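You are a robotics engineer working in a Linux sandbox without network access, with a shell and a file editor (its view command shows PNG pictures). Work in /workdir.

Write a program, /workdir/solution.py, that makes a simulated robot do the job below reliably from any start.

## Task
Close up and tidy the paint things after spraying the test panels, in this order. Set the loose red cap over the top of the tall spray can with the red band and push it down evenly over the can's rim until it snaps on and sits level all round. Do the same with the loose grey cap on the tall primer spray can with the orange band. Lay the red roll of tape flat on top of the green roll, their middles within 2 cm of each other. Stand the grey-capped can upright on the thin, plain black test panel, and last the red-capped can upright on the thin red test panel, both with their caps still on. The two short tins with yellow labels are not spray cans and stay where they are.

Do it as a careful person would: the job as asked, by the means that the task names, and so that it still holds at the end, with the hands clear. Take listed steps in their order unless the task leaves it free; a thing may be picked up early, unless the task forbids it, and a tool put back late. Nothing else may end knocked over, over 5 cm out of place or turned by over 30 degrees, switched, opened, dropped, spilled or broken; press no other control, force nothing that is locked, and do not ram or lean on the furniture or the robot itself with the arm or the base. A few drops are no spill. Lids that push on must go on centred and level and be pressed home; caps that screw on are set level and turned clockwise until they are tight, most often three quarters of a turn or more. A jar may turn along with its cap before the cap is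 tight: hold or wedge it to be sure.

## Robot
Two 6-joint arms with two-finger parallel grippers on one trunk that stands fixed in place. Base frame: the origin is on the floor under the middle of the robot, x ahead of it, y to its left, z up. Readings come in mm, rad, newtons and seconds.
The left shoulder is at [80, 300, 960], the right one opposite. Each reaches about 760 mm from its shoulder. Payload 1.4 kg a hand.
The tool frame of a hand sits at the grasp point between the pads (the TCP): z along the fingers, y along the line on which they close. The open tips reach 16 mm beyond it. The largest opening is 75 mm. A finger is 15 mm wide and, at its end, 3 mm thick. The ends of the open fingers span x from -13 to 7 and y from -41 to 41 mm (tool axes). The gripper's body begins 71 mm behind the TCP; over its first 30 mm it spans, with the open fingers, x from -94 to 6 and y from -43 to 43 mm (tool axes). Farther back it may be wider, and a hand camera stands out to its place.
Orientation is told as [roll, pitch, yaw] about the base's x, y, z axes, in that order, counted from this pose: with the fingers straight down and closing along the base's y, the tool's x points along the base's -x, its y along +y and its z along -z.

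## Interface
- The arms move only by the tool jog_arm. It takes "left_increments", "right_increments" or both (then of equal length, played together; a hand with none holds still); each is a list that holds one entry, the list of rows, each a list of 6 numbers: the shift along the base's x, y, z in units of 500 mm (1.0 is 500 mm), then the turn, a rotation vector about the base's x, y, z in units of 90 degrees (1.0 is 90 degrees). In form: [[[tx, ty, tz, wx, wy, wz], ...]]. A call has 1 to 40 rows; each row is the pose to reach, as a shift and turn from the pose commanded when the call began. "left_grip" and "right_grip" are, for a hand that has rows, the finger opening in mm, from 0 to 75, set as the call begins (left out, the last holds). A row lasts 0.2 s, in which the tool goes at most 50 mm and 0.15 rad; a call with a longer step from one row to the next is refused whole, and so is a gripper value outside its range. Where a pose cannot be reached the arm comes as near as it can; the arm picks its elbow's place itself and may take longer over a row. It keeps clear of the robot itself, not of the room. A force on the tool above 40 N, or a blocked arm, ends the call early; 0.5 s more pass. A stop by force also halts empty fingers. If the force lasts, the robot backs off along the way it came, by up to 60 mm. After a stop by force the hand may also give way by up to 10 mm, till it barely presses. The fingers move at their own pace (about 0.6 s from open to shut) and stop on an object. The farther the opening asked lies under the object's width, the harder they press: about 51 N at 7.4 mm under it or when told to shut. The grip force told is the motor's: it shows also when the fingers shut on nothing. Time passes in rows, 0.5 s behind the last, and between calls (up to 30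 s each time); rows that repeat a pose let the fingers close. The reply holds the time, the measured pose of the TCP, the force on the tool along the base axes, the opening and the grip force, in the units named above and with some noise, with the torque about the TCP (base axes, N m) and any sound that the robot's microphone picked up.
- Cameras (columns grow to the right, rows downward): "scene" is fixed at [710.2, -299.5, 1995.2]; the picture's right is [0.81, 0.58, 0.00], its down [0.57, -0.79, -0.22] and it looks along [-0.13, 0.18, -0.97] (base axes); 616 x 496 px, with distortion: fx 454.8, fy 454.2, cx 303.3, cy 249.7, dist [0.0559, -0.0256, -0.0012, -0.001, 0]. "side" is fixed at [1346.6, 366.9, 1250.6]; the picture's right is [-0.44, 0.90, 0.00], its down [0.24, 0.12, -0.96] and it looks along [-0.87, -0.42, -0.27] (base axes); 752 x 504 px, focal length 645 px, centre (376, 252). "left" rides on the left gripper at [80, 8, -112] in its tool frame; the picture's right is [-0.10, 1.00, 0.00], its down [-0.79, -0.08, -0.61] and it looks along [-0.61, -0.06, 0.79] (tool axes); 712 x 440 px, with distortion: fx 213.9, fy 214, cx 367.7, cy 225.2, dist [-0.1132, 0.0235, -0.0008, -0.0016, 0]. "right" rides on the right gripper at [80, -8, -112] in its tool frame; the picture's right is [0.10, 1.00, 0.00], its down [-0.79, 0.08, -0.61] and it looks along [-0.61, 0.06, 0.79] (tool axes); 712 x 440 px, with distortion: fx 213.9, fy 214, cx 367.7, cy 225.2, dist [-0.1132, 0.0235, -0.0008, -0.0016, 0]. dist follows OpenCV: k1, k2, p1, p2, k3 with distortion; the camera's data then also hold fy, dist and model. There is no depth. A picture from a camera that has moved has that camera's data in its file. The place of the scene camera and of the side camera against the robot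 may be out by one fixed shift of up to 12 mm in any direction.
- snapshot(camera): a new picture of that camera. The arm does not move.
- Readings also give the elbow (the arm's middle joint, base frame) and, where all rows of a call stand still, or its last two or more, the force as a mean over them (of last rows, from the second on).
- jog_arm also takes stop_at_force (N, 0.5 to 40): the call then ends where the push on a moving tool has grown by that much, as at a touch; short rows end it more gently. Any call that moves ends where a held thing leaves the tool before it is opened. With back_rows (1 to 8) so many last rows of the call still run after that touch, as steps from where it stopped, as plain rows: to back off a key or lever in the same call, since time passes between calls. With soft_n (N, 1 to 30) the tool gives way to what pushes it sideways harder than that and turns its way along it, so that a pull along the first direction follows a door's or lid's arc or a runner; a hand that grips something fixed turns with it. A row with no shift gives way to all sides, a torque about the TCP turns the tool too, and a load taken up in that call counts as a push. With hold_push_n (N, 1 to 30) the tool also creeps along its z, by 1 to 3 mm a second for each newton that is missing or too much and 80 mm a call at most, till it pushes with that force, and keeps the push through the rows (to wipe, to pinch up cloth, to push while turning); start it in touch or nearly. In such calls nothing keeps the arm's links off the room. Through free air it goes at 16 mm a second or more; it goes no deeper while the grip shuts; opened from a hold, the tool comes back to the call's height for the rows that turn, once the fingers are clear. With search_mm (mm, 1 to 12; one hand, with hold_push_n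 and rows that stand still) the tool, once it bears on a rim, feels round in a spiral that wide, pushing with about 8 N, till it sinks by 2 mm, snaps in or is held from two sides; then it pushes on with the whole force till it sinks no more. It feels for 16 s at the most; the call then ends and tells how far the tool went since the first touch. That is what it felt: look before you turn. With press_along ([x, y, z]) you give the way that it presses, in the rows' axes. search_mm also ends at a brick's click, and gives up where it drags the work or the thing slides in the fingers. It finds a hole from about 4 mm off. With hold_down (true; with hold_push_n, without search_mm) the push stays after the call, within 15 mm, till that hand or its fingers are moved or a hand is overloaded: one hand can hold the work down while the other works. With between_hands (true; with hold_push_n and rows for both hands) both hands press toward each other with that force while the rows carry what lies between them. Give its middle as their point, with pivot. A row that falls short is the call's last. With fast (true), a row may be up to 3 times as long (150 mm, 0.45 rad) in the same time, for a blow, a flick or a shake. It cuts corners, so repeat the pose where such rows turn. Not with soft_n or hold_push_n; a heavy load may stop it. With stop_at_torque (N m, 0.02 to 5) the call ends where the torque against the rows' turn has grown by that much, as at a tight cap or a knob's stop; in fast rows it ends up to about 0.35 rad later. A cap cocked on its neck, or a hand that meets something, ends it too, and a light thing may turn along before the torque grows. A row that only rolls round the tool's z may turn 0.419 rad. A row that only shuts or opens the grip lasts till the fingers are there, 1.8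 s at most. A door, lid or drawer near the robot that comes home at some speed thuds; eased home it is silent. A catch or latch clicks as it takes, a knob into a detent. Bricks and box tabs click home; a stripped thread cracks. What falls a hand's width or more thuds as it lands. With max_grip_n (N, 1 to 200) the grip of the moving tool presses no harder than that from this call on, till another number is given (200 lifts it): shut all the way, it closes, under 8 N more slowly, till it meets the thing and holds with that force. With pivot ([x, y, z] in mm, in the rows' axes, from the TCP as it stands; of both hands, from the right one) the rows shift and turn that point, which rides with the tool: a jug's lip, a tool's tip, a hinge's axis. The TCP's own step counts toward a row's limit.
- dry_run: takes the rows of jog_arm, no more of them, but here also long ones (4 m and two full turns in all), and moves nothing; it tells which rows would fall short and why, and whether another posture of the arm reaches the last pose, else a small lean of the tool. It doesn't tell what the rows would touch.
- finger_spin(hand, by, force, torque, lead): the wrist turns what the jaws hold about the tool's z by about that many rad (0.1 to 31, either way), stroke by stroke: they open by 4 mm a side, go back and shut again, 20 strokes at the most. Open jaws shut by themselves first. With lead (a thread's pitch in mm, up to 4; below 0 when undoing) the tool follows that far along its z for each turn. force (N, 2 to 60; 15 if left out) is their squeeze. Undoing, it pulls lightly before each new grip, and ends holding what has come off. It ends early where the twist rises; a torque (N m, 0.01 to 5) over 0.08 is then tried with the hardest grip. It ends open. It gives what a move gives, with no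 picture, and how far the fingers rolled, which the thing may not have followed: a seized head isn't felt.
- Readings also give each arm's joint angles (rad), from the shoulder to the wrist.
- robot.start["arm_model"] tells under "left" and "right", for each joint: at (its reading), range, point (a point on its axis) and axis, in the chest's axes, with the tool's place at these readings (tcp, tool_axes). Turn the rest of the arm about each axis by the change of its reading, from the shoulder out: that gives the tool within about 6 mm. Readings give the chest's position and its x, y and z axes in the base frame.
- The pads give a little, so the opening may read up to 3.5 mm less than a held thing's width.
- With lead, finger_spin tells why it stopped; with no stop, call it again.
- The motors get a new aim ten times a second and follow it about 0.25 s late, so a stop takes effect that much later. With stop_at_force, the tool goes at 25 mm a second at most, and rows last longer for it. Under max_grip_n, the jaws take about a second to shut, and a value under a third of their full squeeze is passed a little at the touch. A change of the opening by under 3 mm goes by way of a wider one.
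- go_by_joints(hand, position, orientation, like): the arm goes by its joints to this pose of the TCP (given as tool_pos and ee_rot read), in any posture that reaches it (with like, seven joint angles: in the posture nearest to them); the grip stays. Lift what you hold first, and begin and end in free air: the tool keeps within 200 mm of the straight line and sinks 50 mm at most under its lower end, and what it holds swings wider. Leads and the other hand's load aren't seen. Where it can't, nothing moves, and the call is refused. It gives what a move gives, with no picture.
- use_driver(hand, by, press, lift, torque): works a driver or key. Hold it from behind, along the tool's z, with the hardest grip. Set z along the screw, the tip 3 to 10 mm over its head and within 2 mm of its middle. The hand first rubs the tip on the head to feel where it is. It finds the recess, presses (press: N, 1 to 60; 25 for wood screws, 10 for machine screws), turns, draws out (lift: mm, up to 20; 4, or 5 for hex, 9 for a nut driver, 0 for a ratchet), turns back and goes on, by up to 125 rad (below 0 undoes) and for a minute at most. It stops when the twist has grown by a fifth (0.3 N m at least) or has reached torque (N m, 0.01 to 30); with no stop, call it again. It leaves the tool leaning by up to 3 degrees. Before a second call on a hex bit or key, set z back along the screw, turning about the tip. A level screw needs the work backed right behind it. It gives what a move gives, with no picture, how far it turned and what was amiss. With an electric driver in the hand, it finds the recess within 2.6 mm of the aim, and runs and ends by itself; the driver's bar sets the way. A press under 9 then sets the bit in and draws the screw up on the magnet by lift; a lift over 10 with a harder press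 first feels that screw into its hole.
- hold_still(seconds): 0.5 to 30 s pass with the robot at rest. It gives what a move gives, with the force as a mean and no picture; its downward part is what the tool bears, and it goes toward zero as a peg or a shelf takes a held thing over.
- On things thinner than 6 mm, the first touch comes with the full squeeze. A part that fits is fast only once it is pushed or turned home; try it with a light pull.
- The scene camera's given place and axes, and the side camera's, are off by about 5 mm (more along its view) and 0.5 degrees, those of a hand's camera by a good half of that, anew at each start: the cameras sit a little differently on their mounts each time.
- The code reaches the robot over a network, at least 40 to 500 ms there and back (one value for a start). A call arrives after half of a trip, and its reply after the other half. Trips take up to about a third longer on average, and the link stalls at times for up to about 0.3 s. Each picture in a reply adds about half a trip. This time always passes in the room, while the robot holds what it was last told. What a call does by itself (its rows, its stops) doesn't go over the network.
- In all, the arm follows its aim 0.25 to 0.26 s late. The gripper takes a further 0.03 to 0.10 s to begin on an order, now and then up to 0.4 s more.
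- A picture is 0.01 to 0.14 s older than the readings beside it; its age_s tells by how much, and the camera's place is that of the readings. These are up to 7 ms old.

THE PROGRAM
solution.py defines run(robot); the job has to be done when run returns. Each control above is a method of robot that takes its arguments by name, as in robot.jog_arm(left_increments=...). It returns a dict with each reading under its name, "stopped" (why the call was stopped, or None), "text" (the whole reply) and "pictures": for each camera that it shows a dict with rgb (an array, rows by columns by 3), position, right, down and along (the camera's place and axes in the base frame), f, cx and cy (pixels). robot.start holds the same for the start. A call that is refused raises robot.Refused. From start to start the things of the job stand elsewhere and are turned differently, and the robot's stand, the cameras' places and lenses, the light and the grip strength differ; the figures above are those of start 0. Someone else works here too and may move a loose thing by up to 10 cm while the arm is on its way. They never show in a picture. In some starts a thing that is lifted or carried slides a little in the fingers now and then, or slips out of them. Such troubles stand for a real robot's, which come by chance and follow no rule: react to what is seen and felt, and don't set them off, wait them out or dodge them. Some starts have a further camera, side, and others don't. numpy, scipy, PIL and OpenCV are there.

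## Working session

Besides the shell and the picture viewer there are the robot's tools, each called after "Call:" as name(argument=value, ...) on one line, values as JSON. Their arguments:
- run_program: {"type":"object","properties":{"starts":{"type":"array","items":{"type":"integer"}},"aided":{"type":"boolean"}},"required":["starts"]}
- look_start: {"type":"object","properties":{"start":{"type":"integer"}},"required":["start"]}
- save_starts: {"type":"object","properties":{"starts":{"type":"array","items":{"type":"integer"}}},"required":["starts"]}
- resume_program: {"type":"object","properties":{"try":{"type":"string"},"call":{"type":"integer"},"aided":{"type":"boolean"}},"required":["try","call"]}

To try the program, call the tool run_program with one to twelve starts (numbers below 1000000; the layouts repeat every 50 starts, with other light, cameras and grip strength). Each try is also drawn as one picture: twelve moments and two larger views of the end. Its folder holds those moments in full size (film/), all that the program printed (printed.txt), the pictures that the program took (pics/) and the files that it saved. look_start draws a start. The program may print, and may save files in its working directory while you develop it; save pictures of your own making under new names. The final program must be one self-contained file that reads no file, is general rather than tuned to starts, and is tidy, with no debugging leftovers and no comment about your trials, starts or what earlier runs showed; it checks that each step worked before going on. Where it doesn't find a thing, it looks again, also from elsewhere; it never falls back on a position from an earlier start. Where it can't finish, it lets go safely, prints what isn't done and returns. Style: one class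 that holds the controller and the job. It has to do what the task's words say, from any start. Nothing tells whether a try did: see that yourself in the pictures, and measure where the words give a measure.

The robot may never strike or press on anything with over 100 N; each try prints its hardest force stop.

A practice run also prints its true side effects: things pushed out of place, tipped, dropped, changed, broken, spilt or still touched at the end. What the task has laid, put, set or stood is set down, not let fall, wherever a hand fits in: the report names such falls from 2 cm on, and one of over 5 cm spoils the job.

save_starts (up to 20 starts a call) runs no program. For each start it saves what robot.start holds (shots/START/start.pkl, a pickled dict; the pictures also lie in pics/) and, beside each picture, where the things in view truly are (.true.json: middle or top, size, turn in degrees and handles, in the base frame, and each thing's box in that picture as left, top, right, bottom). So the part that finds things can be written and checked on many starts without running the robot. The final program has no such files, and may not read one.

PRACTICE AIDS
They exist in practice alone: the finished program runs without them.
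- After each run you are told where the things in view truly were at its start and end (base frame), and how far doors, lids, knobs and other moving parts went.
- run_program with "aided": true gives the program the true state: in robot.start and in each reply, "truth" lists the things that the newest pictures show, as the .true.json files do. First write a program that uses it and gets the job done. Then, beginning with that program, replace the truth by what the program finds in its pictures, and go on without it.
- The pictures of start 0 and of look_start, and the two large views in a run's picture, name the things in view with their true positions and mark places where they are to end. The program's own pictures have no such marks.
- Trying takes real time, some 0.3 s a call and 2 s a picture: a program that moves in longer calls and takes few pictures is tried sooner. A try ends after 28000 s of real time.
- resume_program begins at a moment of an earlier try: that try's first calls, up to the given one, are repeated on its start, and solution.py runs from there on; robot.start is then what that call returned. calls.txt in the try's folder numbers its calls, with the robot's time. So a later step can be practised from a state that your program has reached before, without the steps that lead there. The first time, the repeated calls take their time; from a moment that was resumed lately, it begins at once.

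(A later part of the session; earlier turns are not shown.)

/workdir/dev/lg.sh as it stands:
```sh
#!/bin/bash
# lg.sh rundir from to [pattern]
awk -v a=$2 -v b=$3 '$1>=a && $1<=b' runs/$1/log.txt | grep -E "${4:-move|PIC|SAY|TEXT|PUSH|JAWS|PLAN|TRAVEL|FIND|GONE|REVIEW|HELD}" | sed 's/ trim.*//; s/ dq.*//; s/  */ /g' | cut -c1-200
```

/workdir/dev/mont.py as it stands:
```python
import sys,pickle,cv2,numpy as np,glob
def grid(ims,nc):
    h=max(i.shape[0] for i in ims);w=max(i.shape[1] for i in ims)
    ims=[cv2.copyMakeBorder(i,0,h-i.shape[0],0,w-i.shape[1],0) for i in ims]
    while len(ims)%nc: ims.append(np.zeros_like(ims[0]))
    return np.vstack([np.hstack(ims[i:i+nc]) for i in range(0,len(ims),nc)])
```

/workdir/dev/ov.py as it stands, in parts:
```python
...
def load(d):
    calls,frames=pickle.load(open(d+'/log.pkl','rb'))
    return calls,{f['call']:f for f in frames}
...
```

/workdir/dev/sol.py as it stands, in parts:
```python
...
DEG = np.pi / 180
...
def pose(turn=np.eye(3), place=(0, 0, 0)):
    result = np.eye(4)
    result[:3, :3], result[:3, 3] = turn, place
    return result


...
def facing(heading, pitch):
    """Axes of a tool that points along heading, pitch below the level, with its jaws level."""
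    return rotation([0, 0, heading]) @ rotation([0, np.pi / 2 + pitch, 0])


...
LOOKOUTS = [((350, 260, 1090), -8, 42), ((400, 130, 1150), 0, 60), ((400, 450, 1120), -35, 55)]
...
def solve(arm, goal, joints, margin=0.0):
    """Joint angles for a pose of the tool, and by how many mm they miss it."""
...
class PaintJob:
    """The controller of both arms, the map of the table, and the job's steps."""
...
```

Call:
run_program(starts=[3,7,12,13,14,15,16,17,18,19,20,21], aided=true)

```text
start 3: the program ran to its end; ended at 367 s after 155 calls; force stops 0; side effects: none; picture: runs/021_start3/film.png
truly, at the start (base frame, mm): spray can middle [541.0, 83.0, 939.0], turned -179.0 degrees; spray can middle [520.0, -32.0, 939.0], turned -118.0 degrees; insulating tape middle [470.0, -483.0, 859.0], turned 45.0 degrees; insulating tape middle [479.0, -354.0, 859.0], turned -51.0 degrees; paint test panel middle [605.0, -341.0, 852.0], turned -12.0 degrees; paint test panel middle [529.0, 462.0, 852.0], turned 6.0 degrees; small wax polish tin middle [570.0, -220.0, 886.0], turned -90.0 degrees; small wax polish tin middle [570.0, 200.0, 886.0], turned -90.0 degrees; lid middle [570.0, -220.0, 948.0], turned -90.0 degrees; lid middle [570.0, 200.0, 948.0], turned -90.0 degrees; calibration tile middle [670.0, 390.0, 854.0], turned -88.0 degrees; read button middle [685.0, 492.0, 919.0], slid to -0.0 (shut 0.0, open 3.0); gloss meter middle [685.0, 520.0, 883.0], turned -90.0 degrees; orange polishing pad middle [776.0, -346.0, 969.0], turned -90.0 degrees; yellow backing plate middle [776.0, -346.0, 985.0], turned to 0.0 degrees (shut 0.0, open 360.0); rotary polisher middle [779.0, -339.0, 1076.0], turned -121.0 degrees
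truly, at the end (base frame, mm): spray can middle [530.0, 462.0, 944.0], turned -134.0 degrees; spray can middle [604.0, -341.0, 944.0], turned -175.0 degrees; insulating tape middle [474.0, -353.0, 878.0], turned 62.0 degrees; insulating tape middle [479.0, -354.0, 859.0], turned -51.0 degrees; paint test panel middle [605.0, -341.0, 852.0], turned -12.0 degrees; paint test panel middle [529.0, 462.0, 852.0], turned 6.0 degrees; lid middle [530.0, 462.0, 1028.0], turned -58.0 degrees; lid middle [604.0, -341.0, 1028.0], turned -127.0 degrees; small wax polish tin middle [570.0, 200.0, 886.0], turned -90.0 degrees; small wax polish tin middle [570.0, -220.0, 886.0], turned -90.0 degrees; calibration tile middle [670.0, 390.0, 854.0], turned -88.0 degrees; read button middle [685.0, 492.0, 919.0], slid to -0.0 (shut 0.0, open 3.0); rotary polisher middle [779.0, -339.0, 1076.0], turned -121.0 degrees
truly, parts that move: read button slides from 0 (shut) to 3 (open) mm: -0 at the start, -0 to -0 on the way, -0 at the end; yellow backing plate turns from 0 (shut) to 360 (open) degrees: 0 at the start, 0 to 0 on the way, 0 at the end; clear button slides from 0 (shut) to 3 (open) mm: -0 at the start, -0 to -0 on the way, -0 at the end; speed dial turns from 0 (shut) to 100 (open) degrees: 50 at the start, 50 to 50 on the way, 50 at the end; lamp test button slides from 0 (shut) to 3 (open) mm: -0 at the start, -0 to -0 on the way, -0 at the end
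364 Both cans are capped and on their panels; the tapes are stacked.

start 7: the program ran to its end; ended at 356 s after 163 calls; force stops 0; side effects: none; picture: runs/021_start7/film.png
truly, at the start (base frame, mm): spray can middle [690.0, 140.0, 939.0], turned 167.0 degrees; spray can middle [659.0, 7.0, 939.0], turned -179.0 degrees; insulating tape middle [591.0, -395.0, 859.0], turned 113.0 degrees; insulating tape middle [583.0, -253.0, 859.0], turned -101.0 degrees; paint test panel middle [705.0, -383.0, 852.0], turned -116.0 degrees; paint test panel middle [663.0, 400.0, 852.0], turned 60.0 degrees; small wax polish tin middle [670.0, 250.0, 886.0], turned -90.0 degrees; lid middle [670.0, 250.0, 948.0], turned -90.0 degrees; small wax polish tin middle [670.0, -170.0, 886.0], turned -90.0 degrees; lid middle [670.0, -170.0, 948.0], turned -90.0 degrees; calibration tile middle [770.0, 440.0, 854.0], turned -88.0 degrees
truly, at the end (base frame, mm): spray can middle [666.0, 401.0, 944.0], turned -169.0 degrees; spray can middle [707.0, -385.0, 944.0], turned 146.0 degrees; insulating tape middle [581.0, -252.0, 878.0], turned 129.0 degrees; insulating tape middle [583.0, -253.0, 859.0], turned -101.0 degrees; paint test panel middle [705.0, -383.0, 852.0], turned -116.0 degrees; paint test panel middle [663.0, 400.0, 852.0], turned 60.0 degrees; lid middle [666.0, 401.0, 1028.0], turned -71.0 degrees; small wax polish tin middle [670.0, 250.0, 886.0], turned -90.0 degrees; lid middle [707.0, -385.0, 1028.0], turned -109.0 degrees; small wax polish tin middle [670.0, -170.0, 886.0], turned -90.0 degrees
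truly, parts that move: read button slides from 0 (shut) to 3 (open) mm: -0 at the start, -0 to -0 on the way, -0 at the end; clear button slides from 0 (shut) to 3 (open) mm: -0 at the start, -0 to -0 on the way, -0 at the end; yellow backing plate turns from 0 (shut) to 360 (open) degrees: 0 at the start, 0 to 0 on the way, 0 at the end; emergency stop slides from 0 (shut) to 6 (open) mm: 0 at the start, 0 to 0 on the way, 0 at the end; lamp test button slides from 0 (shut) to 3 (open) mm: -0 at the start, -0 to -0 on the way, -0 at the end
354 Both cans are capped and on their panels; the tapes are stacked.

start 12: the program ran to its end; ended at 343 s after 178 calls; force stops 0; side effects: none; picture: runs/021_start12/film.png
truly, at the start (base frame, mm): spray can middle [570.0, 44.0, 939.0], turned 61.0 degrees; spray can middle [641.0, -61.0, 939.0], turned 82.0 degrees; insulating tape middle [507.0, -400.0, 859.0], turned 175.0 degrees; insulating tape middle [471.0, -273.0, 859.0], turned -62.0 degrees; paint test panel middle [630.0, -458.0, 852.0], turned -118.0 degrees; paint test panel middle [590.0, 325.0, 852.0], turned 155.0 degrees; small wax polish tin middle [620.0, -220.0, 886.0], turned -90.0 degrees; small wax polish tin middle [620.0, 200.0, 886.0], turned -90.0 degrees; lid middle [620.0, -220.0, 948.0], turned -90.0 degrees; lid middle [620.0, 200.0, 948.0], turned -90.0 degrees; calibration tile middle [720.0, 390.0, 854.0], turned -88.0 degrees; read button middle [735.0, 492.0, 919.0], slid to -0.0 (shut 0.0, open 3.0); gloss meter middle [735.0, 520.0, 883.0], turned -90.0 degrees; orange polishing pad middle [826.0, -346.0, 969.0], turned -90.0 degrees; yellow backing plate middle [826.0, -346.0, 985.0], turned to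 0.0 degrees (shut 0.0, open 360.0)
truly, at the end (base frame, mm): spray can middle [590.0, 326.0, 944.0], turned 89.0 degrees; spray can middle [634.0, -459.0, 944.0], turned 44.0 degrees; insulating tape middle [469.0, -274.0, 878.0], turned -169.0 degrees; insulating tape middle [471.0, -273.0, 859.0], turned -62.0 degrees; paint test panel middle [630.0, -458.0, 852.0], turned -118.0 degrees; paint test panel middle [590.0, 325.0, 852.0], turned 155.0 degrees; lid middle [590.0, 326.0, 1028.0], turned -78.0 degrees; small wax polish tin middle [620.0, 200.0, 886.0], turned -90.0 degrees; small wax polish tin middle [620.0, -220.0, 886.0], turned -90.0 degrees; lid middle [634.0, -459.0, 1028.0], turned -116.0 degrees
truly, parts that move: read button slides from 0 (shut) to 3 (open) mm: -0 at the start, -0 to -0 on the way, -0 at the end; yellow backing plate turns from 0 (shut) to 360 (open) degrees: 0 at the start, 0 to 0 on the way, 0 at the end; clear button slides from 0 (shut) to 3 (open) mm: -0 at the start, -0 to -0 on the way, -0 at the end; emergency stop slides from 0 (shut) to 6 (open) mm: 0 at the start, 0 to 0 on the way, 0 at the end
287 Setback: the red can has slid down in the fingers.
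342 Both cans are capped and on their panels; the tapes are stacked.

start 13: the program ran to its end; ended at 361 s after 148 calls; force stops 0; side effects: none; picture: runs/021_start13/film.png
truly, at the start (base frame, mm): spray can middle [504.0, -29.0, 939.0], turned -17.0 degrees; spray can middle [555.0, -171.0, 939.0], turned -42.0 degrees; insulating tape middle [486.0, -478.0, 859.0], turned 46.0 degrees; insulating tape middle [446.0, -330.0, 859.0], turned 42.0 degrees; paint test panel middle [667.0, -429.0, 852.0], turned 35.0 degrees; paint test panel middle [548.0, 367.0, 852.0], turned 34.0 degrees; small wax polish tin middle [620.0, -270.0, 886.0], turned -90.0 degrees; lid middle [620.0, -270.0, 948.0], turned -90.0 degrees; small wax polish tin middle [620.0, 150.0, 886.0], turned -90.0 degrees; lid middle [620.0, 150.0, 948.0], turned -90.0 degrees; calibration tile middle [720.0, 340.0, 854.0], turned -88.0 degrees; read button middle [735.0, 442.0, 919.0], slid to -0.0 (shut 0.0, open 3.0); gloss meter middle [735.0, 470.0, 883.0], turned -90.0 degrees; orange polishing pad middle [826.0, -396.0, 969.0], turned -90.0 degrees; yellow backing plate middle [826.0, -396.0, 985.0], turned to 0.0 degrees (shut 0.0, open 360.0)
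truly, at the end (base frame, mm): spray can middle [552.0, 368.0, 944.0], turned 26.0 degrees; spray can middle [668.0, -431.0, 944.0], turned -69.0 degrees; insulating tape middle [445.0, -330.0, 878.0], turned 65.0 degrees; insulating tape middle [446.0, -330.0, 859.0], turned 42.0 degrees; paint test panel middle [667.0, -429.0, 852.0], turned 35.0 degrees; paint test panel middle [548.0, 367.0, 852.0], turned 34.0 degrees; lid middle [552.0, 368.0, 1028.0], turned -68.0 degrees; small wax polish tin middle [620.0, -270.0, 886.0], turned -90.0 degrees; small wax polish tin middle [620.0, 150.0, 886.0], turned -90.0 degrees; lid middle [668.0, -431.0, 1028.0], turned -130.0 degrees; calibration tile middle [720.0, 340.0, 854.0], turned -88.0 degrees
truly, parts that move: read button slides from 0 (shut) to 3 (open) mm: -0 at the start, -0 to -0 on the way, -0 at the end; yellow backing plate turns from 0 (shut) to 360 (open) degrees: 0 at the start, 0 to 0 on the way, 0 at the end; clear button slides from 0 (shut) to 3 (open) mm: -0 at the start, -0 to -0 on the way, -0 at the end; lamp test button slides from 0 (shut) to 3 (open) mm: -0 at the start, -0 to -0 on the way, -0 at the end
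358 Both cans are capped and on their panels; the tapes are stacked.

start 14: the program ran to its end; ended at 303 s after 153 calls; force stops 0; side effects: none; picture: runs/021_start14/film.png
truly, at the start (base frame, mm): spray can middle [594.0, 54.0, 939.0], turned -154.0 degrees; spray can middle [517.0, -84.0, 939.0], turned 67.0 degrees; insulating tape middle [471.0, -398.0, 859.0], turned -174.0 degrees; insulating tape middle [490.0, -235.0, 859.0], turned 22.0 degrees; paint test panel middle [632.0, -282.0, 852.0], turned -96.0 degrees; paint test panel middle [585.0, 409.0, 852.0], turned 102.0 degrees; small wax polish tin middle [620.0, 250.0, 886.0], turned -90.0 degrees; lid middle [620.0, 250.0, 948.0], turned -90.0 degrees; small wax polish tin middle [620.0, -170.0, 886.0], turned -90.0 degrees; lid middle [620.0, -170.0, 948.0], turned -90.0 degrees; calibration tile middle [720.0, 440.0, 854.0], turned -88.0 degrees; read button middle [735.0, 542.0, 919.0], slid to -0.0 (shut 0.0, open 3.0); gloss meter middle [735.0, 570.0, 883.0], turned -90.0 degrees; orange polishing pad middle [826.0, -296.0, 969.0], turned -90.0 degrees; yellow backing plate middle [826.0, -296.0, 985.0], turned to 0.0 degrees (shut 0.0, open 360.0)
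truly, at the end (base frame, mm): spray can middle [585.0, 409.0, 944.0], turned -118.0 degrees; spray can middle [630.0, -281.0, 944.0], turned 60.0 degrees; insulating tape middle [486.0, -234.0, 878.0], turned -152.0 degrees; insulating tape middle [490.0, -235.0, 859.0], turned 22.0 degrees; paint test panel middle [632.0, -282.0, 852.0], turned -96.0 degrees; paint test panel middle [585.0, 409.0, 852.0], turned 102.0 degrees; lid middle [585.0, 409.0, 1028.0], turned -73.0 degrees; lid middle [630.0, -281.0, 1028.0], turned -102.0 degrees; small wax polish tin middle [620.0, 250.0, 886.0], turned -90.0 degrees; small wax polish tin middle [620.0, -170.0, 886.0], turned -90.0 degrees
truly, parts that move: read button slides from 0 (shut) to 3 (open) mm: -0 at the start, -0 to -0 on the way, -0 at the end; yellow backing plate turns from 0 (shut) to 360 (open) degrees: 0 at the start, 0 to 0 on the way, 0 at the end; clear button slides from 0 (shut) to 3 (open) mm: -0 at the start, -0 to -0 on the way, -0 at the end; speed dial turns from 0 (shut) to 100 (open) degrees: 50 at the start, 50 to 50 on the way, 50 at the end; emergency stop slides from 0 (shut) to 6 (open) mm: 0 at the start, 0 to 0 on the way, 0 at the end
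302 Both cans are capped and on their panels; the tapes are stacked.

start 15: the program ran to its end; ended at 294 s after 151 calls; force stops 0; side effects: none; picture: runs/021_start15/film.png
truly, at the start (base frame, mm): spray can middle [627.0, 51.0, 939.0], turned -45.0 degrees; spray can middle [545.0, -86.0, 939.0], turned 88.0 degrees; insulating tape middle [451.0, -390.0, 859.0], turned 137.0 degrees; insulating tape middle [435.0, -257.0, 859.0], turned -85.0 degrees; paint test panel middle [613.0, -410.0, 852.0], turned -116.0 degrees; paint test panel middle [554.0, 322.0, 852.0], turned -50.0 degrees; small wax polish tin middle [620.0, 200.0, 886.0], turned -90.0 degrees; lid middle [620.0, 200.0, 948.0], turned -90.0 degrees; small wax polish tin middle [620.0, -220.0, 886.0], turned -90.0 degrees; lid middle [620.0, -220.0, 948.0], turned -90.0 degrees; calibration tile middle [720.0, 390.0, 854.0], turned -88.0 degrees; read button middle [735.0, 492.0, 919.0], slid to -0.0 (shut 0.0, open 3.0); gloss meter middle [735.0, 520.0, 883.0], turned -90.0 degrees
truly, at the end (base frame, mm): spray can middle [557.0, 325.0, 944.0], turned -18.0 degrees; spray can middle [613.0, -411.0, 944.0], turned 53.0 degrees; insulating tape middle [435.0, -257.0, 878.0], turned 157.0 degrees; insulating tape middle [435.0, -257.0, 859.0], turned -85.0 degrees; paint test panel middle [613.0, -410.0, 852.0], turned -116.0 degrees; paint test panel middle [554.0, 322.0, 852.0], turned -50.0 degrees; lid middle [557.0, 325.0, 1028.0], turned -77.0 degrees; lid middle [613.0, -411.0, 1028.0], turned -110.0 degrees; small wax polish tin middle [620.0, 200.0, 886.0], turned -90.0 degrees; small wax polish tin middle [620.0, -220.0, 886.0], turned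 -90.0 degrees
truly, parts that move: read button slides from 0 (shut) to 3 (open) mm: -0 at the start, -0 to -0 on the way, -0 at the end; clear button slides from 0 (shut) to 3 (open) mm: -0 at the start, -0 to -0 on the way, -0 at the end; emergency stop slides from 0 (shut) to 6 (open) mm: 0 at the start, 0 to 0 on the way, 0 at the end; yellow backing plate turns from 0 (shut) to 360 (open) degrees: 0 at the start, 0 to 0 on the way, 0 at the end; lamp test button slides from 0 (shut) to 3 (open) mm: -0 at the start, -0 to -0 on the way, -0 at the end
293 Both cans are capped and on their panels; the tapes are stacked.

start 16: the program ran to its end; ended at 320 s after 157 calls; force stops 0; side effects: none; picture: runs/021_start16/film.png
truly, at the start (base frame, mm): spray can middle [658.0, 56.0, 939.0], turned -79.0 degrees; spray can middle [646.0, -83.0, 939.0], turned 136.0 degrees; insulating tape middle [533.0, -364.0, 859.0], turned 64.0 degrees; insulating tape middle [561.0, -196.0, 859.0], turned -139.0 degrees; paint test panel middle [665.0, -419.0, 852.0], turned -78.0 degrees; paint test panel middle [654.0, 300.0, 852.0], turned -170.0 degrees; small wax polish tin middle [670.0, -220.0, 886.0], turned -90.0 degrees; small wax polish tin middle [670.0, 200.0, 886.0], turned -90.0 degrees; lid middle [670.0, -220.0, 948.0], turned -90.0 degrees; lid middle [670.0, 200.0, 948.0], turned -90.0 degrees; calibration tile middle [770.0, 390.0, 854.0], turned -88.0 degrees; read button middle [785.0, 492.0, 919.0], slid to -0.0 (shut 0.0, open 3.0); gloss meter middle [785.0, 520.0, 883.0], turned -90.0 degrees
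truly, at the end (base frame, mm): spray can middle [656.0, 301.0, 944.0], turned -56.0 degrees; spray can middle [666.0, -419.0, 944.0], turned 104.0 degrees; insulating tape middle [558.0, -196.0, 878.0], turned 84.0 degrees; insulating tape middle [561.0, -196.0, 859.0], turned -139.0 degrees; paint test panel middle [665.0, -419.0, 852.0], turned -78.0 degrees; paint test panel middle [654.0, 300.0, 852.0], turned -170.0 degrees; lid middle [656.0, 301.0, 1028.0], turned -80.0 degrees; lid middle [666.0, -419.0, 1028.0], turned -110.0 degrees; small wax polish tin middle [670.0, -220.0, 886.0], turned -90.0 degrees; small wax polish tin middle [670.0, 200.0, 886.0], turned -90.0 degrees
truly, parts that move: read button slides from 0 (shut) to 3 (open) mm: -0 at the start, -0 to -0 on the way, -0 at the end; clear button slides from 0 (shut) to 3 (open) mm: -0 at the start, -0 to -0 on the way, -0 at the end; emergency stop slides from 0 (shut) to 6 (open) mm: 0 at the start, 0 to 0 on the way, 0 at the end; yellow backing plate turns from 0 (shut) to 360 (open) degrees: 0 at the start, 0 to 0 on the way, 0 at the end
318 Both cans are capped and on their panels; the tapes are stacked.

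start 17: the program ran to its end; ended at 371 s after 168 calls; force stops 0; side effects: none; picture: runs/021_start17/film.png
truly, at the start (base frame, mm): spray can middle [625.0, 20.0, 939.0], turned -161.0 degrees; spray can middle [603.0, -114.0, 939.0], turned 173.0 degrees; insulating tape middle [548.0, -505.0, 859.0], turned 92.0 degrees; insulating tape middle [586.0, -227.0, 859.0], turned 90.0 degrees; paint test panel middle [687.0, -346.0, 852.0], turned -94.0 degrees; paint test panel middle [659.0, 441.0, 852.0], turned 115.0 degrees; small wax polish tin middle [670.0, -220.0, 886.0], turned -90.0 degrees; small wax polish tin middle [670.0, 200.0, 886.0], turned -90.0 degrees; lid middle [670.0, -220.0, 948.0], turned -90.0 degrees; lid middle [670.0, 200.0, 948.0], turned -90.0 degrees; calibration tile middle [770.0, 390.0, 854.0], turned -88.0 degrees; read button middle [785.0, 492.0, 919.0], slid to -0.0 (shut 0.0, open 3.0); gloss meter middle [785.0, 520.0, 883.0], turned -90.0 degrees
truly, at the end (base frame, mm): spray can middle [661.0, 442.0, 944.0], turned -122.0 degrees; spray can middle [689.0, -346.0, 944.0], turned 151.0 degrees; insulating tape middle [583.0, -227.0, 878.0], turned 121.0 degrees; insulating tape middle [586.0, -227.0, 859.0], turned 90.0 degrees; paint test panel middle [687.0, -346.0, 852.0], turned -94.0 degrees; paint test panel middle [659.0, 441.0, 852.0], turned 115.0 degrees; lid middle [689.0, -346.0, 1028.0], turned -110.0 degrees; lid middle [661.0, 442.0, 1028.0], turned -67.0 degrees; small wax polish tin middle [670.0, 200.0, 886.0], turned -90.0 degrees; small wax polish tin middle [670.0, -220.0, 886.0], turned -90.0 degrees
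truly, parts that move: read button slides from 0 (shut) to 3 (open) mm: -0 at the start, -0 to -0 on the way, -0 at the end; clear button slides from 0 (shut) to 3 (open) mm: -0 at the start, -0 to -0 on the way, -0 at the end; yellow backing plate turns from 0 (shut) to 360 (open) degrees: 0 at the start, 0 to 0 on the way, 0 at the end; lamp test button slides from 0 (shut) to 3 (open) mm: -0 at the start, -0 to -0 on the way, -0 at the end; emergency stop slides from 0 (shut) to 6 (open) mm: 0 at the start, 0 to 0 on the way, 0 at the end; zero button slides from 0 (shut) to 3 (open) mm: -0 at the start, -0 to -0 on the way, -0 at the end
369 Both cans are capped and on their panels; the tapes are stacked.

start 18: the program ran to its end; ended at 396 s after 178 calls; force stops 0; side effects: none; picture: runs/021_start18/film.png
truly, at the start (base frame, mm): spray can middle [667.0, 149.0, 939.0], turned -117.0 degrees; spray can middle [608.0, 20.0, 939.0], turned -20.0 degrees; insulating tape middle [664.0, -301.0, 859.0], turned 131.0 degrees; insulating tape middle [536.0, -342.0, 859.0], turned 72.0 degrees; paint test panel middle [689.0, -450.0, 852.0], turned 161.0 degrees; paint test panel middle [577.0, 383.0, 852.0], turned 27.0 degrees; small wax polish tin middle [670.0, 250.0, 886.0], turned -90.0 degrees; lid middle [670.0, 250.0, 948.0], turned -90.0 degrees; small wax polish tin middle [670.0, -170.0, 886.0], turned -90.0 degrees; lid middle [670.0, -170.0, 948.0], turned -90.0 degrees; calibration tile middle [770.0, 440.0, 854.0], turned -88.0 degrees
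truly, at the end (base frame, mm): spray can middle [574.0, 386.0, 944.0], turned -103.0 degrees; spray can middle [692.0, -452.0, 944.0], turned -64.0 degrees; insulating tape middle [532.0, -342.0, 878.0], turned 121.0 degrees; insulating tape middle [536.0, -342.0, 859.0], turned 72.0 degrees; paint test panel middle [689.0, -450.0, 852.0], turned 161.0 degrees; paint test panel middle [577.0, 383.0, 852.0], turned 27.0 degrees; lid middle [574.0, 386.0, 1028.0], turned -77.0 degrees; small wax polish tin middle [670.0, 250.0, 886.0], turned -90.0 degrees; small wax polish tin middle [670.0, -170.0, 886.0], turned -90.0 degrees; lid middle [692.0, -452.0, 1028.0], turned -115.0 degrees
truly, parts that move: read button slides from 0 (shut) to 3 (open) mm: -0 at the start, -0 to -0 on the way, -0 at the end; clear button slides from 0 (shut) to 3 (open) mm: -0 at the start, -0 to -0 on the way, -0 at the end; yellow backing plate turns from 0 (shut) to 360 (open) degrees: 0 at the start, 0 to 0 on the way, 0 at the end
199 Setback: the red tape is not where it was.
393 Both cans are capped and on their panels; the tapes are stacked.

start 19: the program ran to its end; ended at 402 s after 186 calls; force stops 0; side effects: none; picture: runs/021_start19/film.png
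truly, at the start (base frame, mm): spray can middle [664.0, 80.0, 939.0], turned -133.0 degrees; spray can middle [669.0, -83.0, 939.0], turned -87.0 degrees; insulating tape middle [494.0, -501.0, 859.0], turned 14.0 degrees; insulating tape middle [444.0, -205.0, 859.0], turned 29.0 degrees; paint test panel middle [648.0, -353.0, 852.0], turned 114.0 degrees; paint test panel middle [530.0, 386.0, 852.0], turned 50.0 degrees; small wax polish tin middle [620.0, -220.0, 886.0], turned -90.0 degrees; lid middle [620.0, -220.0, 948.0], turned -90.0 degrees; small wax polish tin middle [620.0, 200.0, 886.0], turned -90.0 degrees; lid middle [620.0, 200.0, 948.0], turned -90.0 degrees; calibration tile middle [720.0, 390.0, 854.0], turned -88.0 degrees; read button middle [735.0, 492.0, 919.0], slid to -0.0 (shut 0.0, open 3.0); gloss meter middle [735.0, 520.0, 883.0], turned -90.0 degrees; orange polishing pad middle [826.0, -346.0, 969.0], turned -90.0 degrees; yellow backing plate middle [826.0, -346.0, 985.0], turned to 0.0 degrees (shut 0.0, open 360.0)
truly, at the end (base frame, mm): spray can middle [533.0, 388.0, 944.0], turned -103.0 degrees; spray can middle [649.0, -354.0, 944.0], turned -94.0 degrees; insulating tape middle [442.0, -205.0, 878.0], turned 54.0 degrees; insulating tape middle [444.0, -205.0, 859.0], turned 29.0 degrees; paint test panel middle [648.0, -353.0, 852.0], turned 114.0 degrees; paint test panel middle [530.0, 386.0, 852.0], turned 50.0 degrees; lid middle [533.0, 388.0, 1028.0], turned -70.0 degrees; lid middle [649.0, -354.0, 1028.0], turned -86.0 degrees; small wax polish tin middle [620.0, -220.0, 886.0], turned -90.0 degrees; small wax polish tin middle [620.0, 200.0, 886.0], turned -90.0 degrees
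truly, parts that move: read button slides from 0 (shut) to 3 (open) mm: -0 at the start, -0 to -0 on the way, -0 at the end; yellow backing plate turns from 0 (shut) to 360 (open) degrees: 0 at the start, 0 to 0 on the way, 0 at the end; clear button slides from 0 (shut) to 3 (open) mm: -0 at the start, -0 to -0 on the way, -0 at the end; emergency stop slides from 0 (shut) to 6 (open) mm: 0 at the start, 0 to 0 on the way, 0 at the end
260 Setback: the grey can has slid down in the fingers.
400 Both cans are capped and on their panels; the tapes are stacked.

start 20: the program ran to its end; ended at 326 s after 155 calls; force stops 0; side effects: none; picture: runs/021_start20/film.png
truly, at the start (base frame, mm): spray can middle [664.0, 87.0, 939.0], turned 82.0 degrees; spray can middle [543.0, -75.0, 939.0], turned -77.0 degrees; insulating tape middle [510.0, -443.0, 859.0], turned -34.0 degrees; insulating tape middle [450.0, -104.0, 859.0], turned 24.0 degrees; paint test panel middle [648.0, -441.0, 852.0], turned -45.0 degrees; paint test panel middle [567.0, 368.0, 852.0], turned 169.0 degrees; small wax polish tin middle [620.0, 250.0, 886.0], turned -90.0 degrees; lid middle [620.0, 250.0, 948.0], turned -90.0 degrees; small wax polish tin middle [620.0, -170.0, 886.0], turned -90.0 degrees; lid middle [620.0, -170.0, 948.0], turned -90.0 degrees; calibration tile middle [720.0, 440.0, 854.0], turned -88.0 degrees; read button middle [735.0, 542.0, 919.0], slid to -0.0 (shut 0.0, open 3.0); gloss meter middle [735.0, 570.0, 883.0], turned -90.0 degrees; orange polishing pad middle [826.0, -296.0, 969.0], turned -90.0 degrees; yellow backing plate middle [826.0, -296.0, 985.0], turned to 0.0 degrees (shut 0.0, open 360.0)
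truly, at the end (base frame, mm): spray can middle [566.0, 368.0, 944.0], turned 109.0 degrees; spray can middle [648.0, -442.0, 944.0], turned -136.0 degrees; insulating tape middle [447.0, -104.0, 878.0], turned 12.0 degrees; insulating tape middle [450.0, -104.0, 859.0], turned 24.0 degrees; paint test panel middle [648.0, -441.0, 852.0], turned -45.0 degrees; paint test panel middle [567.0, 368.0, 852.0], turned 169.0 degrees; lid middle [566.0, 368.0, 1028.0], turned -77.0 degrees; small wax polish tin middle [620.0, 250.0, 886.0], turned -90.0 degrees; small wax polish tin middle [620.0, -170.0, 886.0], turned -90.0 degrees; lid middle [648.0, -442.0, 1028.0], turned -156.0 degrees
truly, parts that move: read button slides from 0 (shut) to 3 (open) mm: -0 at the start, -0 to -0 on the way, -0 at the end; yellow backing plate turns from 0 (shut) to 360 (open) degrees: 0 at the start, 0 to 0 on the way, 0 at the end; clear button slides from 0 (shut) to 3 (open) mm: -0 at the start, -0 to -0 on the way, -0 at the end; emergency stop slides from 0 (shut) to 6 (open) mm: 0 at the start, 0 to 0 on the way, 0 at the end
325 Both cans are capped and on their panels; the tapes are stacked.

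start 21: the program ran to its end; ended at 490 s after 79 calls; force stops 0; side effects: none; picture: runs/021_start21/film.png
truly, at the start (base frame, mm): spray can middle [583.0, 155.0, 939.0], turned -39.0 degrees; spray can middle [593.0, 10.0, 939.0], turned 29.0 degrees; insulating tape middle [456.0, -377.0, 859.0], turned -114.0 degrees; insulating tape middle [483.0, -151.0, 859.0], turned 43.0 degrees; paint test panel middle [638.0, -334.0, 852.0], turned 121.0 degrees; paint test panel middle [524.0, 438.0, 852.0], turned -113.0 degrees; small wax polish tin middle [620.0, 250.0, 886.0], turned -90.0 degrees; lid middle [620.0, 250.0, 948.0], turned -90.0 degrees; small wax polish tin middle [620.0, -170.0, 886.0], turned -90.0 degrees; lid middle [620.0, -170.0, 948.0], turned -90.0 degrees; calibration tile middle [720.0, 440.0, 854.0], turned -88.0 degrees; read button middle [735.0, 542.0, 919.0], slid to -0.0 (shut 0.0, open 3.0); gloss meter middle [735.0, 570.0, 883.0], turned -90.0 degrees; orange polishing pad middle [826.0, -296.0, 969.0], turned -90.0 degrees; yellow backing plate middle [826.0, -296.0, 985.0], turned to 0.0 degrees (shut 0.0, open 360.0)
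truly, at the end (base frame, mm): spray can middle [583.0, 155.0, 939.0], turned -39.0 degrees; spray can middle [593.0, 10.0, 939.0], turned 29.0 degrees; insulating tape middle [456.0, -377.0, 859.0], turned -114.0 degrees; insulating tape middle [483.0, -151.0, 859.0], turned 43.0 degrees; paint test panel middle [638.0, -334.0, 852.0], turned 121.0 degrees; paint test panel middle [524.0, 438.0, 852.0], turned -113.0 degrees; lid middle [620.0, 250.0, 948.0], turned -90.0 degrees; lid middle [620.0, -170.0, 948.0], turned -90.0 degrees; small wax polish tin middle [620.0, 250.0, 886.0], turned -90.0 degrees; small wax polish tin middle [620.0, -170.0, 886.0], turned -90.0 degrees
truly, parts that move: read button slides from 0 (shut) to 3 (open) mm: -0 at the start, -0 to -0 on the way, -0 at the end; yellow backing plate turns from 0 (shut) to 360 (open) degrees: 0 at the start, 0 to 0 on the way, 0 at the end
15 Setback: the left arm has no free way.
71 Setback: the left arm has no free way.
125 Setback: the left arm has no free way.
177 Setback: the left arm has no free way.
223 Setback: the left arm has no free way.
269 Setback: the left arm has no free way.
315 Setback: the left arm has no free way.
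372 Setback: the left arm has no free way.
428 Setback: the left arm has no free way.
488 Setback: the left arm has no free way.
488 Not done: the red cap is not on the red can.
488 Not done: the grey cap is not on the grey can.
488 Not done: the red tape is not on the green tape.
488 Not done: the grey can is not on the black panel.
488 Not done: the red can is not on the red panel.
```

```bash
cd /workdir; head -40 runs/021_start21/log.txt | sed 's/ trim.*//; s/  */ /g' | cut -c1-170; for s in 12 19; do n=$(grep 'slid down' runs/021_start$s/log.txt | awk '{print $1}'); dev/lg.sh 021_start$s $((n-12)) $((n+8)) 'move|HELD|SAY|JAWS|GONE|FIND|TEXT'; echo; done; cat runs/021*/log.txt | grep -o 'bur [-0-9.]*' | sort -k2 -n | awk '{printf "%s ",$2}' | cut -c1-300
```

```text
 1 7 move l 2 [ 350. 260. 1090.] miss [-1. -0.3 0.1] [ 0.1 -0.1 0.1] 
 2 13 move r 2 [ 350. -260. 1090.] miss [0.1 0. 0.3] [ 0.1 0.3 -0. ] 
 4 15 PIC scene
 5 15 PIC left tool [ 348.9 259.5 1089.9] pitch 41.9 dq [0. 0. 0. 0. 0. 0.] w 74.8
 6 15 PIC right tool [ 350.1 -260.1 1090.2] pitch 42.3 dq [0. 0. 0. 0. 0. 0.] w 75.1
 6 15 FIND red cap True 1.09 [619.6 256. 922. ] [-0.4 6. ] cpu 2.6
 6 15 FIND green tape True 0.63 [ 484.6 -145.5 850. ] [1.6 5.5] cpu 1.4
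 6 15 FIND red tape True 0.73 [ 457.5 -370.3 850. ] [1.5 6.7] cpu 2.3
 6 15 FIND red panel True 0.94 [529.9 443.8 850. ] [5.9 5.8] cpu 5.4
 6 15 FIND black panel True 0.69 [ 639.9 -326.4 850. ] [1.9 7.6] cpu 4.9
 6 15 FIND red can False 0.40 [ 0. 0. 850.] None cpu 6.5
 6 15 FIND grey can False 0.40 [ 0. 0. 850.] None cpu 7.4
 6 15 FIND grey cap True 0.45 [ 606. -139. 922.] [-14. 31.] cpu 8.9
 6 15 FIND red can False 0.20 [ 0. 0. 850.] None cpu 6.1
 6 15 FIND grey can True 0.28 [593.8 21.4 850. ] [ 0.8 11.4] cpu 5.9
 6 15 REVIEW False
 6 15 SAY Setback: the left arm has no free way.
 8 49 PIC scene
 9 49 PIC left tool [ 348. 268.7 1098.4] pitch 39.7 dq [-0. -1.4 -0.2 -0.6 1.8 -4.1] w 74.8
 10 49 PIC right tool [ 345.6 -249.3 1091.4] pitch 40.7 dq [ 0. -1.2 0.6 -0.9 -2.8 3.5] w 75.1
 10 49 red cap s ok e0.90 c0.97 s0.6 h0.7 err [ 0.7 10.7] 
 10 49 red cap l ok e0.72 c0.96 s0.3 h0.7 err [ 0.8 10.6] 
 10 49 red cap r -- e0.41 c0.10 s1.1 h1.0 err [ 0.8 10.6] 
 10 49 green tape s ok e0.93 c0.73 s0.3 h1.0 err [ 1.8 14.1] 
 10 49 green tape l ok e0.71 c0.68 s0.7 h1.0 err [ 1.7 13.8] 
 10 49 green tape r -- e0.07 c0.31 s3.1 h1.0 err [ 1.7 13.8] 
 10 49 red tape s ok e0.91 c0.98 s0.1 h1.0 err [ 2. 15.9] 
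 10 49 red tape l ok e0.59 c0.91 s0.8 h1.0 err [ 2.2 15.5] 
 10 49 red tape r -- e0.86 c0.97 s5.0 h1.0 err [ 2.2 15.5] 
 10 49 red panel s ok e0.94 c0.96 s0.2 h1.0 err [ 2.1 10.8] 
 10 49 red panel l ok e0.86 c0.96 s0.4 h1.0 err [ 2.1 10.8] 
 10 49 red panel r -- e0.03 c0.09 s0.4 h1.0 err [ 2.1 10.8] 
 10 49 black panel s ok e0.83 c0.98 s0.1 h1.0 err [ 0.7 14.7] 
 10 49 black panel l ok e0.75 c0.63 s0.5 h1.0 err [ 0.8 14.7] 
 10 49 black panel r -- e0.36 c0.56 s3.6 h1.0 err [ 0.8 14.7] 
 10 49 grey can s ok e0.72 c0.50 s0.6 h1.0 err [ 1. 11.2] 
 10 49 grey can l ok e0.55 c0.95 s0.4 h1.0 err [ 1.1 11.3] 
 10 49 grey can r -- e-0.07 c0.49 s0.4 h1.0 err [ 1.1 11.3] 
 10 49 grey cap s -- e0.65 c0.98 s7.8 h1.0 err [-14.3 30.5] 
 10 49 grey cap l ok e0.48 c0.97 s0.2 h1.0 err [-14. 30.5] 
132 269 move l 1 [490.5 81.6 959. ] miss [-1.2 0.2 0.1] [-0. 0.1 -0.3] 
134 272 move l 1 [530.4 61.3 944. ] miss [ 0.5 -1.5 0.9] [ 0. -0.4 -0.4] 
136 275 move l 1 [560.5 46.3 944. ] miss [ 0. -0.5 0.6] [0.1 0.1 0.2] 
137 276 JAWS 0 65.4 [561.2 45.7 944.5]
138 278 move l 1 [561.2 45.7 979.5] miss [-0.8 1.5 -9.1] [0.4 1. 0. ] bur 1.17
139 278 HELD red can e0.74 c0.50 s0.0 h0.5 grip [ 3. -0.1 3.7] [-54.4 0.1 -17.9] tilt [ 1. -0.4] err (array([-5.3, 2.1, 4.6]), 2)
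142 285 JAWS 75 74.8 [ 516.1 67.8 1009.5]
143 288 move l 2 [ 444.2 102.9 1024.5] miss [ 0.5 -1.1 -0. ] [-0.1 -0.4 -0. ] 
143 288 SAY Setback: the red can has slid down in the fingers.
148 295 move l 1 [363.1 146.4 984. ] miss [ 0.3 -0.2 1.2] [-0. -0.1 0. ] 
151 300 move l 1 [438.7 108.4 959. ] miss [-1.7 0.8 -3. ] [ 0.4 0.7 -0.2] 

104 236 move r 1 [ 587.5 -111.9 959. ] miss [-2. -0.7 0. ] [-0.2 0.1 -0.2] 
106 239 move r 1 [ 631.9 -104.1 944. ] miss [-0.2 2. 2.2] [ 0. -0.1 0.1] 
107 241 move r 1 [ 631.9 -104.1 944. ] miss [0.8 1.4 1.2] [ 0.1 -0.2 -0. ] 
109 244 move r 1 [665.8 -97.9 944. ] miss [-1.2 -2.1 -1.6] [0.2 0.2 0.2] 
110 245 JAWS 0 65.3 [665. -99.8 942.8]
111 247 move r 1 [665. -99.8 977.8] miss [ 0.5 -0.6 -19. ] [-0.8 1.9 -0. ] bur 1.28
112 247 HELD grey can e0.68 c0.50 s0.0 h0.5 grip [1.3 0.1 4.2] [-54.4 0.1 -17.9] tilt [1.8 0.6] err (array([ 0.9, -13.7, 4.5]), 2)
115 257 JAWS 75 74.9 [ 610.3 -111.7 1001.6]
116 260 move r 2 [ 531.5 -125.2 1016.6] miss [ 0.8 1.7 -1.3] [-0. 0.1 0.1] 
116 260 SAY Setback: the grey can has slid down in the fingers.
121 271 move r 1 [ 445.4 -120.7 984. ] miss [ 0.3 -0.4 1. ] [-0. -0.2 0.2] 
124 275 move r 1 [ 530.2 -116.9 959. ] miss [-1. 0.3 -0.4] [ 0.2 0.1 -0.2] 

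0.95 1.01 1.02 1.02 1.05 1.05 1.05 1.05 1.05 1.05 1.05 1.06 1.06 1.06 1.06 1.07 1.07 1.07 1.07 1.07 1.07 1.07 1.08 1.08 1.08 1.08 1.08 1.08 1.08 1.08 1.08 1.08 1.08 1.09 1.09 1.09 1.09 1.09 1.09 1.09 1.09 1.09 1.10 1.10 1.10 1.10 1.10 1.10 1.10 1.10 1.10 1.10 1.10 1.10 1.10 1.10 1.11 1.11 1.11 1.11 
```

View /workdir/shots/21/pics/000_scene.png

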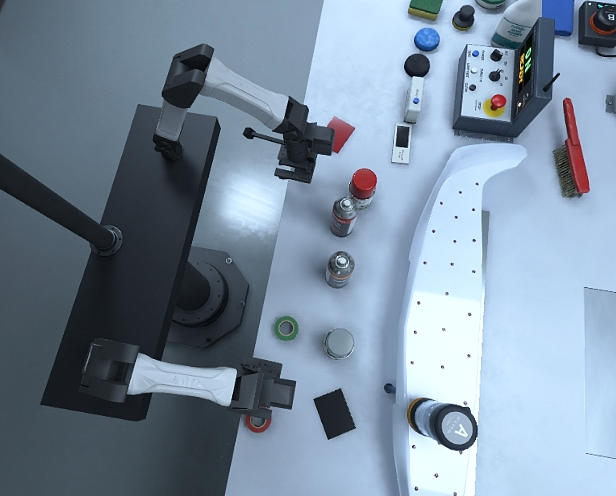

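```bash
cd /workdir && cat dev/sv3.py dev/sv4.py; python dev/ov.py runs/021_start21 a 5 6 --z 1.0 --g 1.2 --raw
```

```text
"""offline review on logs"""
import sys; sys.path.insert(0,'dev')
from sv import *
Fake.hold_still=lambda s,seconds:{}
def one(d):
    fk=Fake(d); j=PaintJob(fk); t0=time.process_time(); f=j.find; M={}
    def g(t,v,l): M[t.name]=f(t,v,l)
    j.find=g; j.review(); out=d[5:]
    E={t.name:j.place(t)[:2]-fk.T[t.name.replace(" cap's","")]['centre'][:2] for t in j.things.values()}
    m=np.median(list(E.values()),0)
    for t in j.things.values(): out+=' |%s %.2f %2.0f L%.0f'%('' if t.known else 'MISS',M.get(t.name,0),norm(E[t.name]-m),t.level)
    return out+' front%.0f'%(j.front-fk.T['red tin']['centre'][0])+' cpu%.0f'%(time.process_time()-t0)
if __name__=='__main__':
    from multiprocessing import Pool
    for o in Pool(2).imap(one,sys.argv[1:] or DIRS()): print(o)
import sys; sys.path.insert(0,'dev')
from sv import *
np.set_printoptions(precision=2)
fk=Fake(sys.argv[1]); j=PaintJob(fk); views=[j.picture(c) for c in('scene','left','right')]
names=[a for a in sys.argv[2:] if a!='-']
for t in j.things.values():
    if '-' in sys.argv or t.name in names or (t.name.endswith('tin') and t.name[:-6] in names): continue
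    o=fk.T[t.name.replace(" cap's","")]; j.put_on_map(t,o['centre'],72 if t.tin else 0,3,o['yaw']*DEG); t.known=True
    j.fits(t,views)
f=j.fits
def g(t,v):
    p=j.place(t); r=f(t,v)
    if max([x.edges for x in r],default=0)>.45: print('   ',t.name,v[0].slots[0],p.round(),[np.array([x.edges,x.colour,x.share,x.surprise]) for x in r])
    return r
j.fits=g
for n in names: print(n,fk.T[n]['centre'],j.find(j.things[n],views,.4))
ims=[cv2.resize(fk.pics[c]['rgb'][...,::-1],(640,450)) for c in('scene','left','right')]; cv2.imwrite('/workdir/view/a.png',np.hstack([ims[0],ims[1][::-1,::-1],ims[2][::-1,::-1]]))
```

View /workdir/view/a.png

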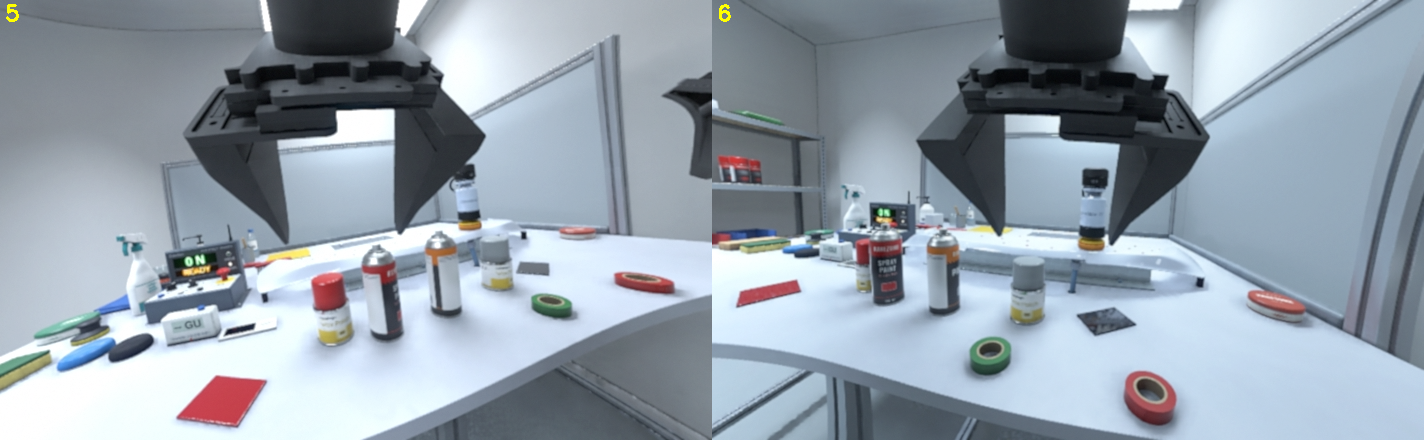

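```bash
cd /workdir && cat dev/sv.py && python - <<'E'
import sys; sys.path.insert(0,'dev')
import pickle,numpy as np
from sol import *
np.set_printoptions(precision=2,suppress=True)
class R: start=pickle.load(open('shots/21/start.pkl','rb'))
j=PaintJob(R()); arm=j.arms['left']
for (p,h,pi) in LOOKOUTS+[((420,150,1130),-12,50),((400,440,1100),-25,48)]:
    q,m=solve(arm,pose(facing(h*DEG,pi*DEG),p),arm.zero,0.0); print(p,q,m,np.minimum(q-arm.limits[:,0],arm.limits[:,1]-q).min())
E
```

```text
"""offline survey on logs"""
import sys,glob,time; sys.path.insert(0,'dev')
from ov import *; from sol import *
from t1 import truth
np.set_printoptions(precision=1,suppress=True,linewidth=200)
cv2.setNumThreads(0)
class Fake:
    def __init__(s,d):
        L=pickle.load(open(d+'/log.pkl','rb')); s.pics={}
        if isinstance(L,tuple):
            calls=L[0]; s.start=dict(calls[0][2])
            for n,(k,a,r) in enumerate(calls[1:],1):
                if len(s.pics)==3: break
                if k=='snapshot': s.pics[a['camera']]=pic(calls,n); s.truth=getattr(s,'truth',[])+[o for o in r.get('truth',[]) if not any(o['name']==p['name'] and norm(np.subtract(o['centre'],p['centre']))<45 for p in getattr(s,'truth',[]))]
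                else: s.start.update(r)
        else:
            s.start=dict(L[0][1])
            for t,r in L[1:]:
                if 'left_tool_pos' in r: s.start.update(r)
                else: s.pics.update(r['pictures']); s.truth=getattr(s,'truth',r.get('truth'))
        s.T=truth(s.truth)
        if d.endswith('009_start68'): s.T['red tape'],s.T['green tape']=s.T['green tape'],s.T['red tape']
    def snapshot(s,camera): return {'pictures':{camera:s.pics[camera]}}
def DIRS(): return sorted(glob.glob('runs/009*')+glob.glob('runs/012*')+['runs/011_start2'])
def scores(d):
    fk=Fake(d); j=PaintJob(fk); views=[j.picture(c) for c in('scene','left','right')]; out={}
    for t in j.things.values():
        o=fk.T[t.name.replace(" cap's","")]; j.put_on_map(t,o['centre'],.5,o['yaw']*DEG)
    for v in views:
        for t in j.things.values(): j.track(v,t)
    for t in j.things.values():
        out[t.name]=[(f.edges,f.colour,f.share) if f else (np.nan,)*3 for f in (j.track(v,t) for v in views)]
    return out
if __name__=='__main__':
    from multiprocessing import Pool
    D=DIRS(); R=Pool(2).map(scores,D); np.set_printoptions(precision=2)
    for k in R[0]:
        A=np.array([r[k] for r in R]); A[A[...,2]<.5]=np.nan
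        print('%-15s'%k,*['%s e%s c%s |'%(c,np.nanpercentile(A[:,i,0],[0,15,50]),np.nanpercentile(A[:,i,1],[0,15,50])) for i,c in enumerate('slr')])
    print(R[D.index('runs/012_start7')]['red can'])
(350, 260, 1090) [ 0.14 -0.45  1.91  0.84  1.57 -0.  ] 0.0001257452663224993 0.6981708103212425
(400, 130, 1150) [0.52 0.48 0.47 1.54 1.82 0.46] 60.53206060158129 0.0
(400, 450, 1120) [-0.56  0.41  0.75  1.54  1.01 -1.1 ] 58.341910341656494 0.0
(420, 150, 1130) [0.44 0.11 1.2  1.14 1.72 0.18] 0.014765050972165988 0.39208320492804094
(400, 440, 1100) [-0.57  0.13  1.28  1.28  0.97 -0.87] 0.00040378949519265125 0.2533927470248154
```

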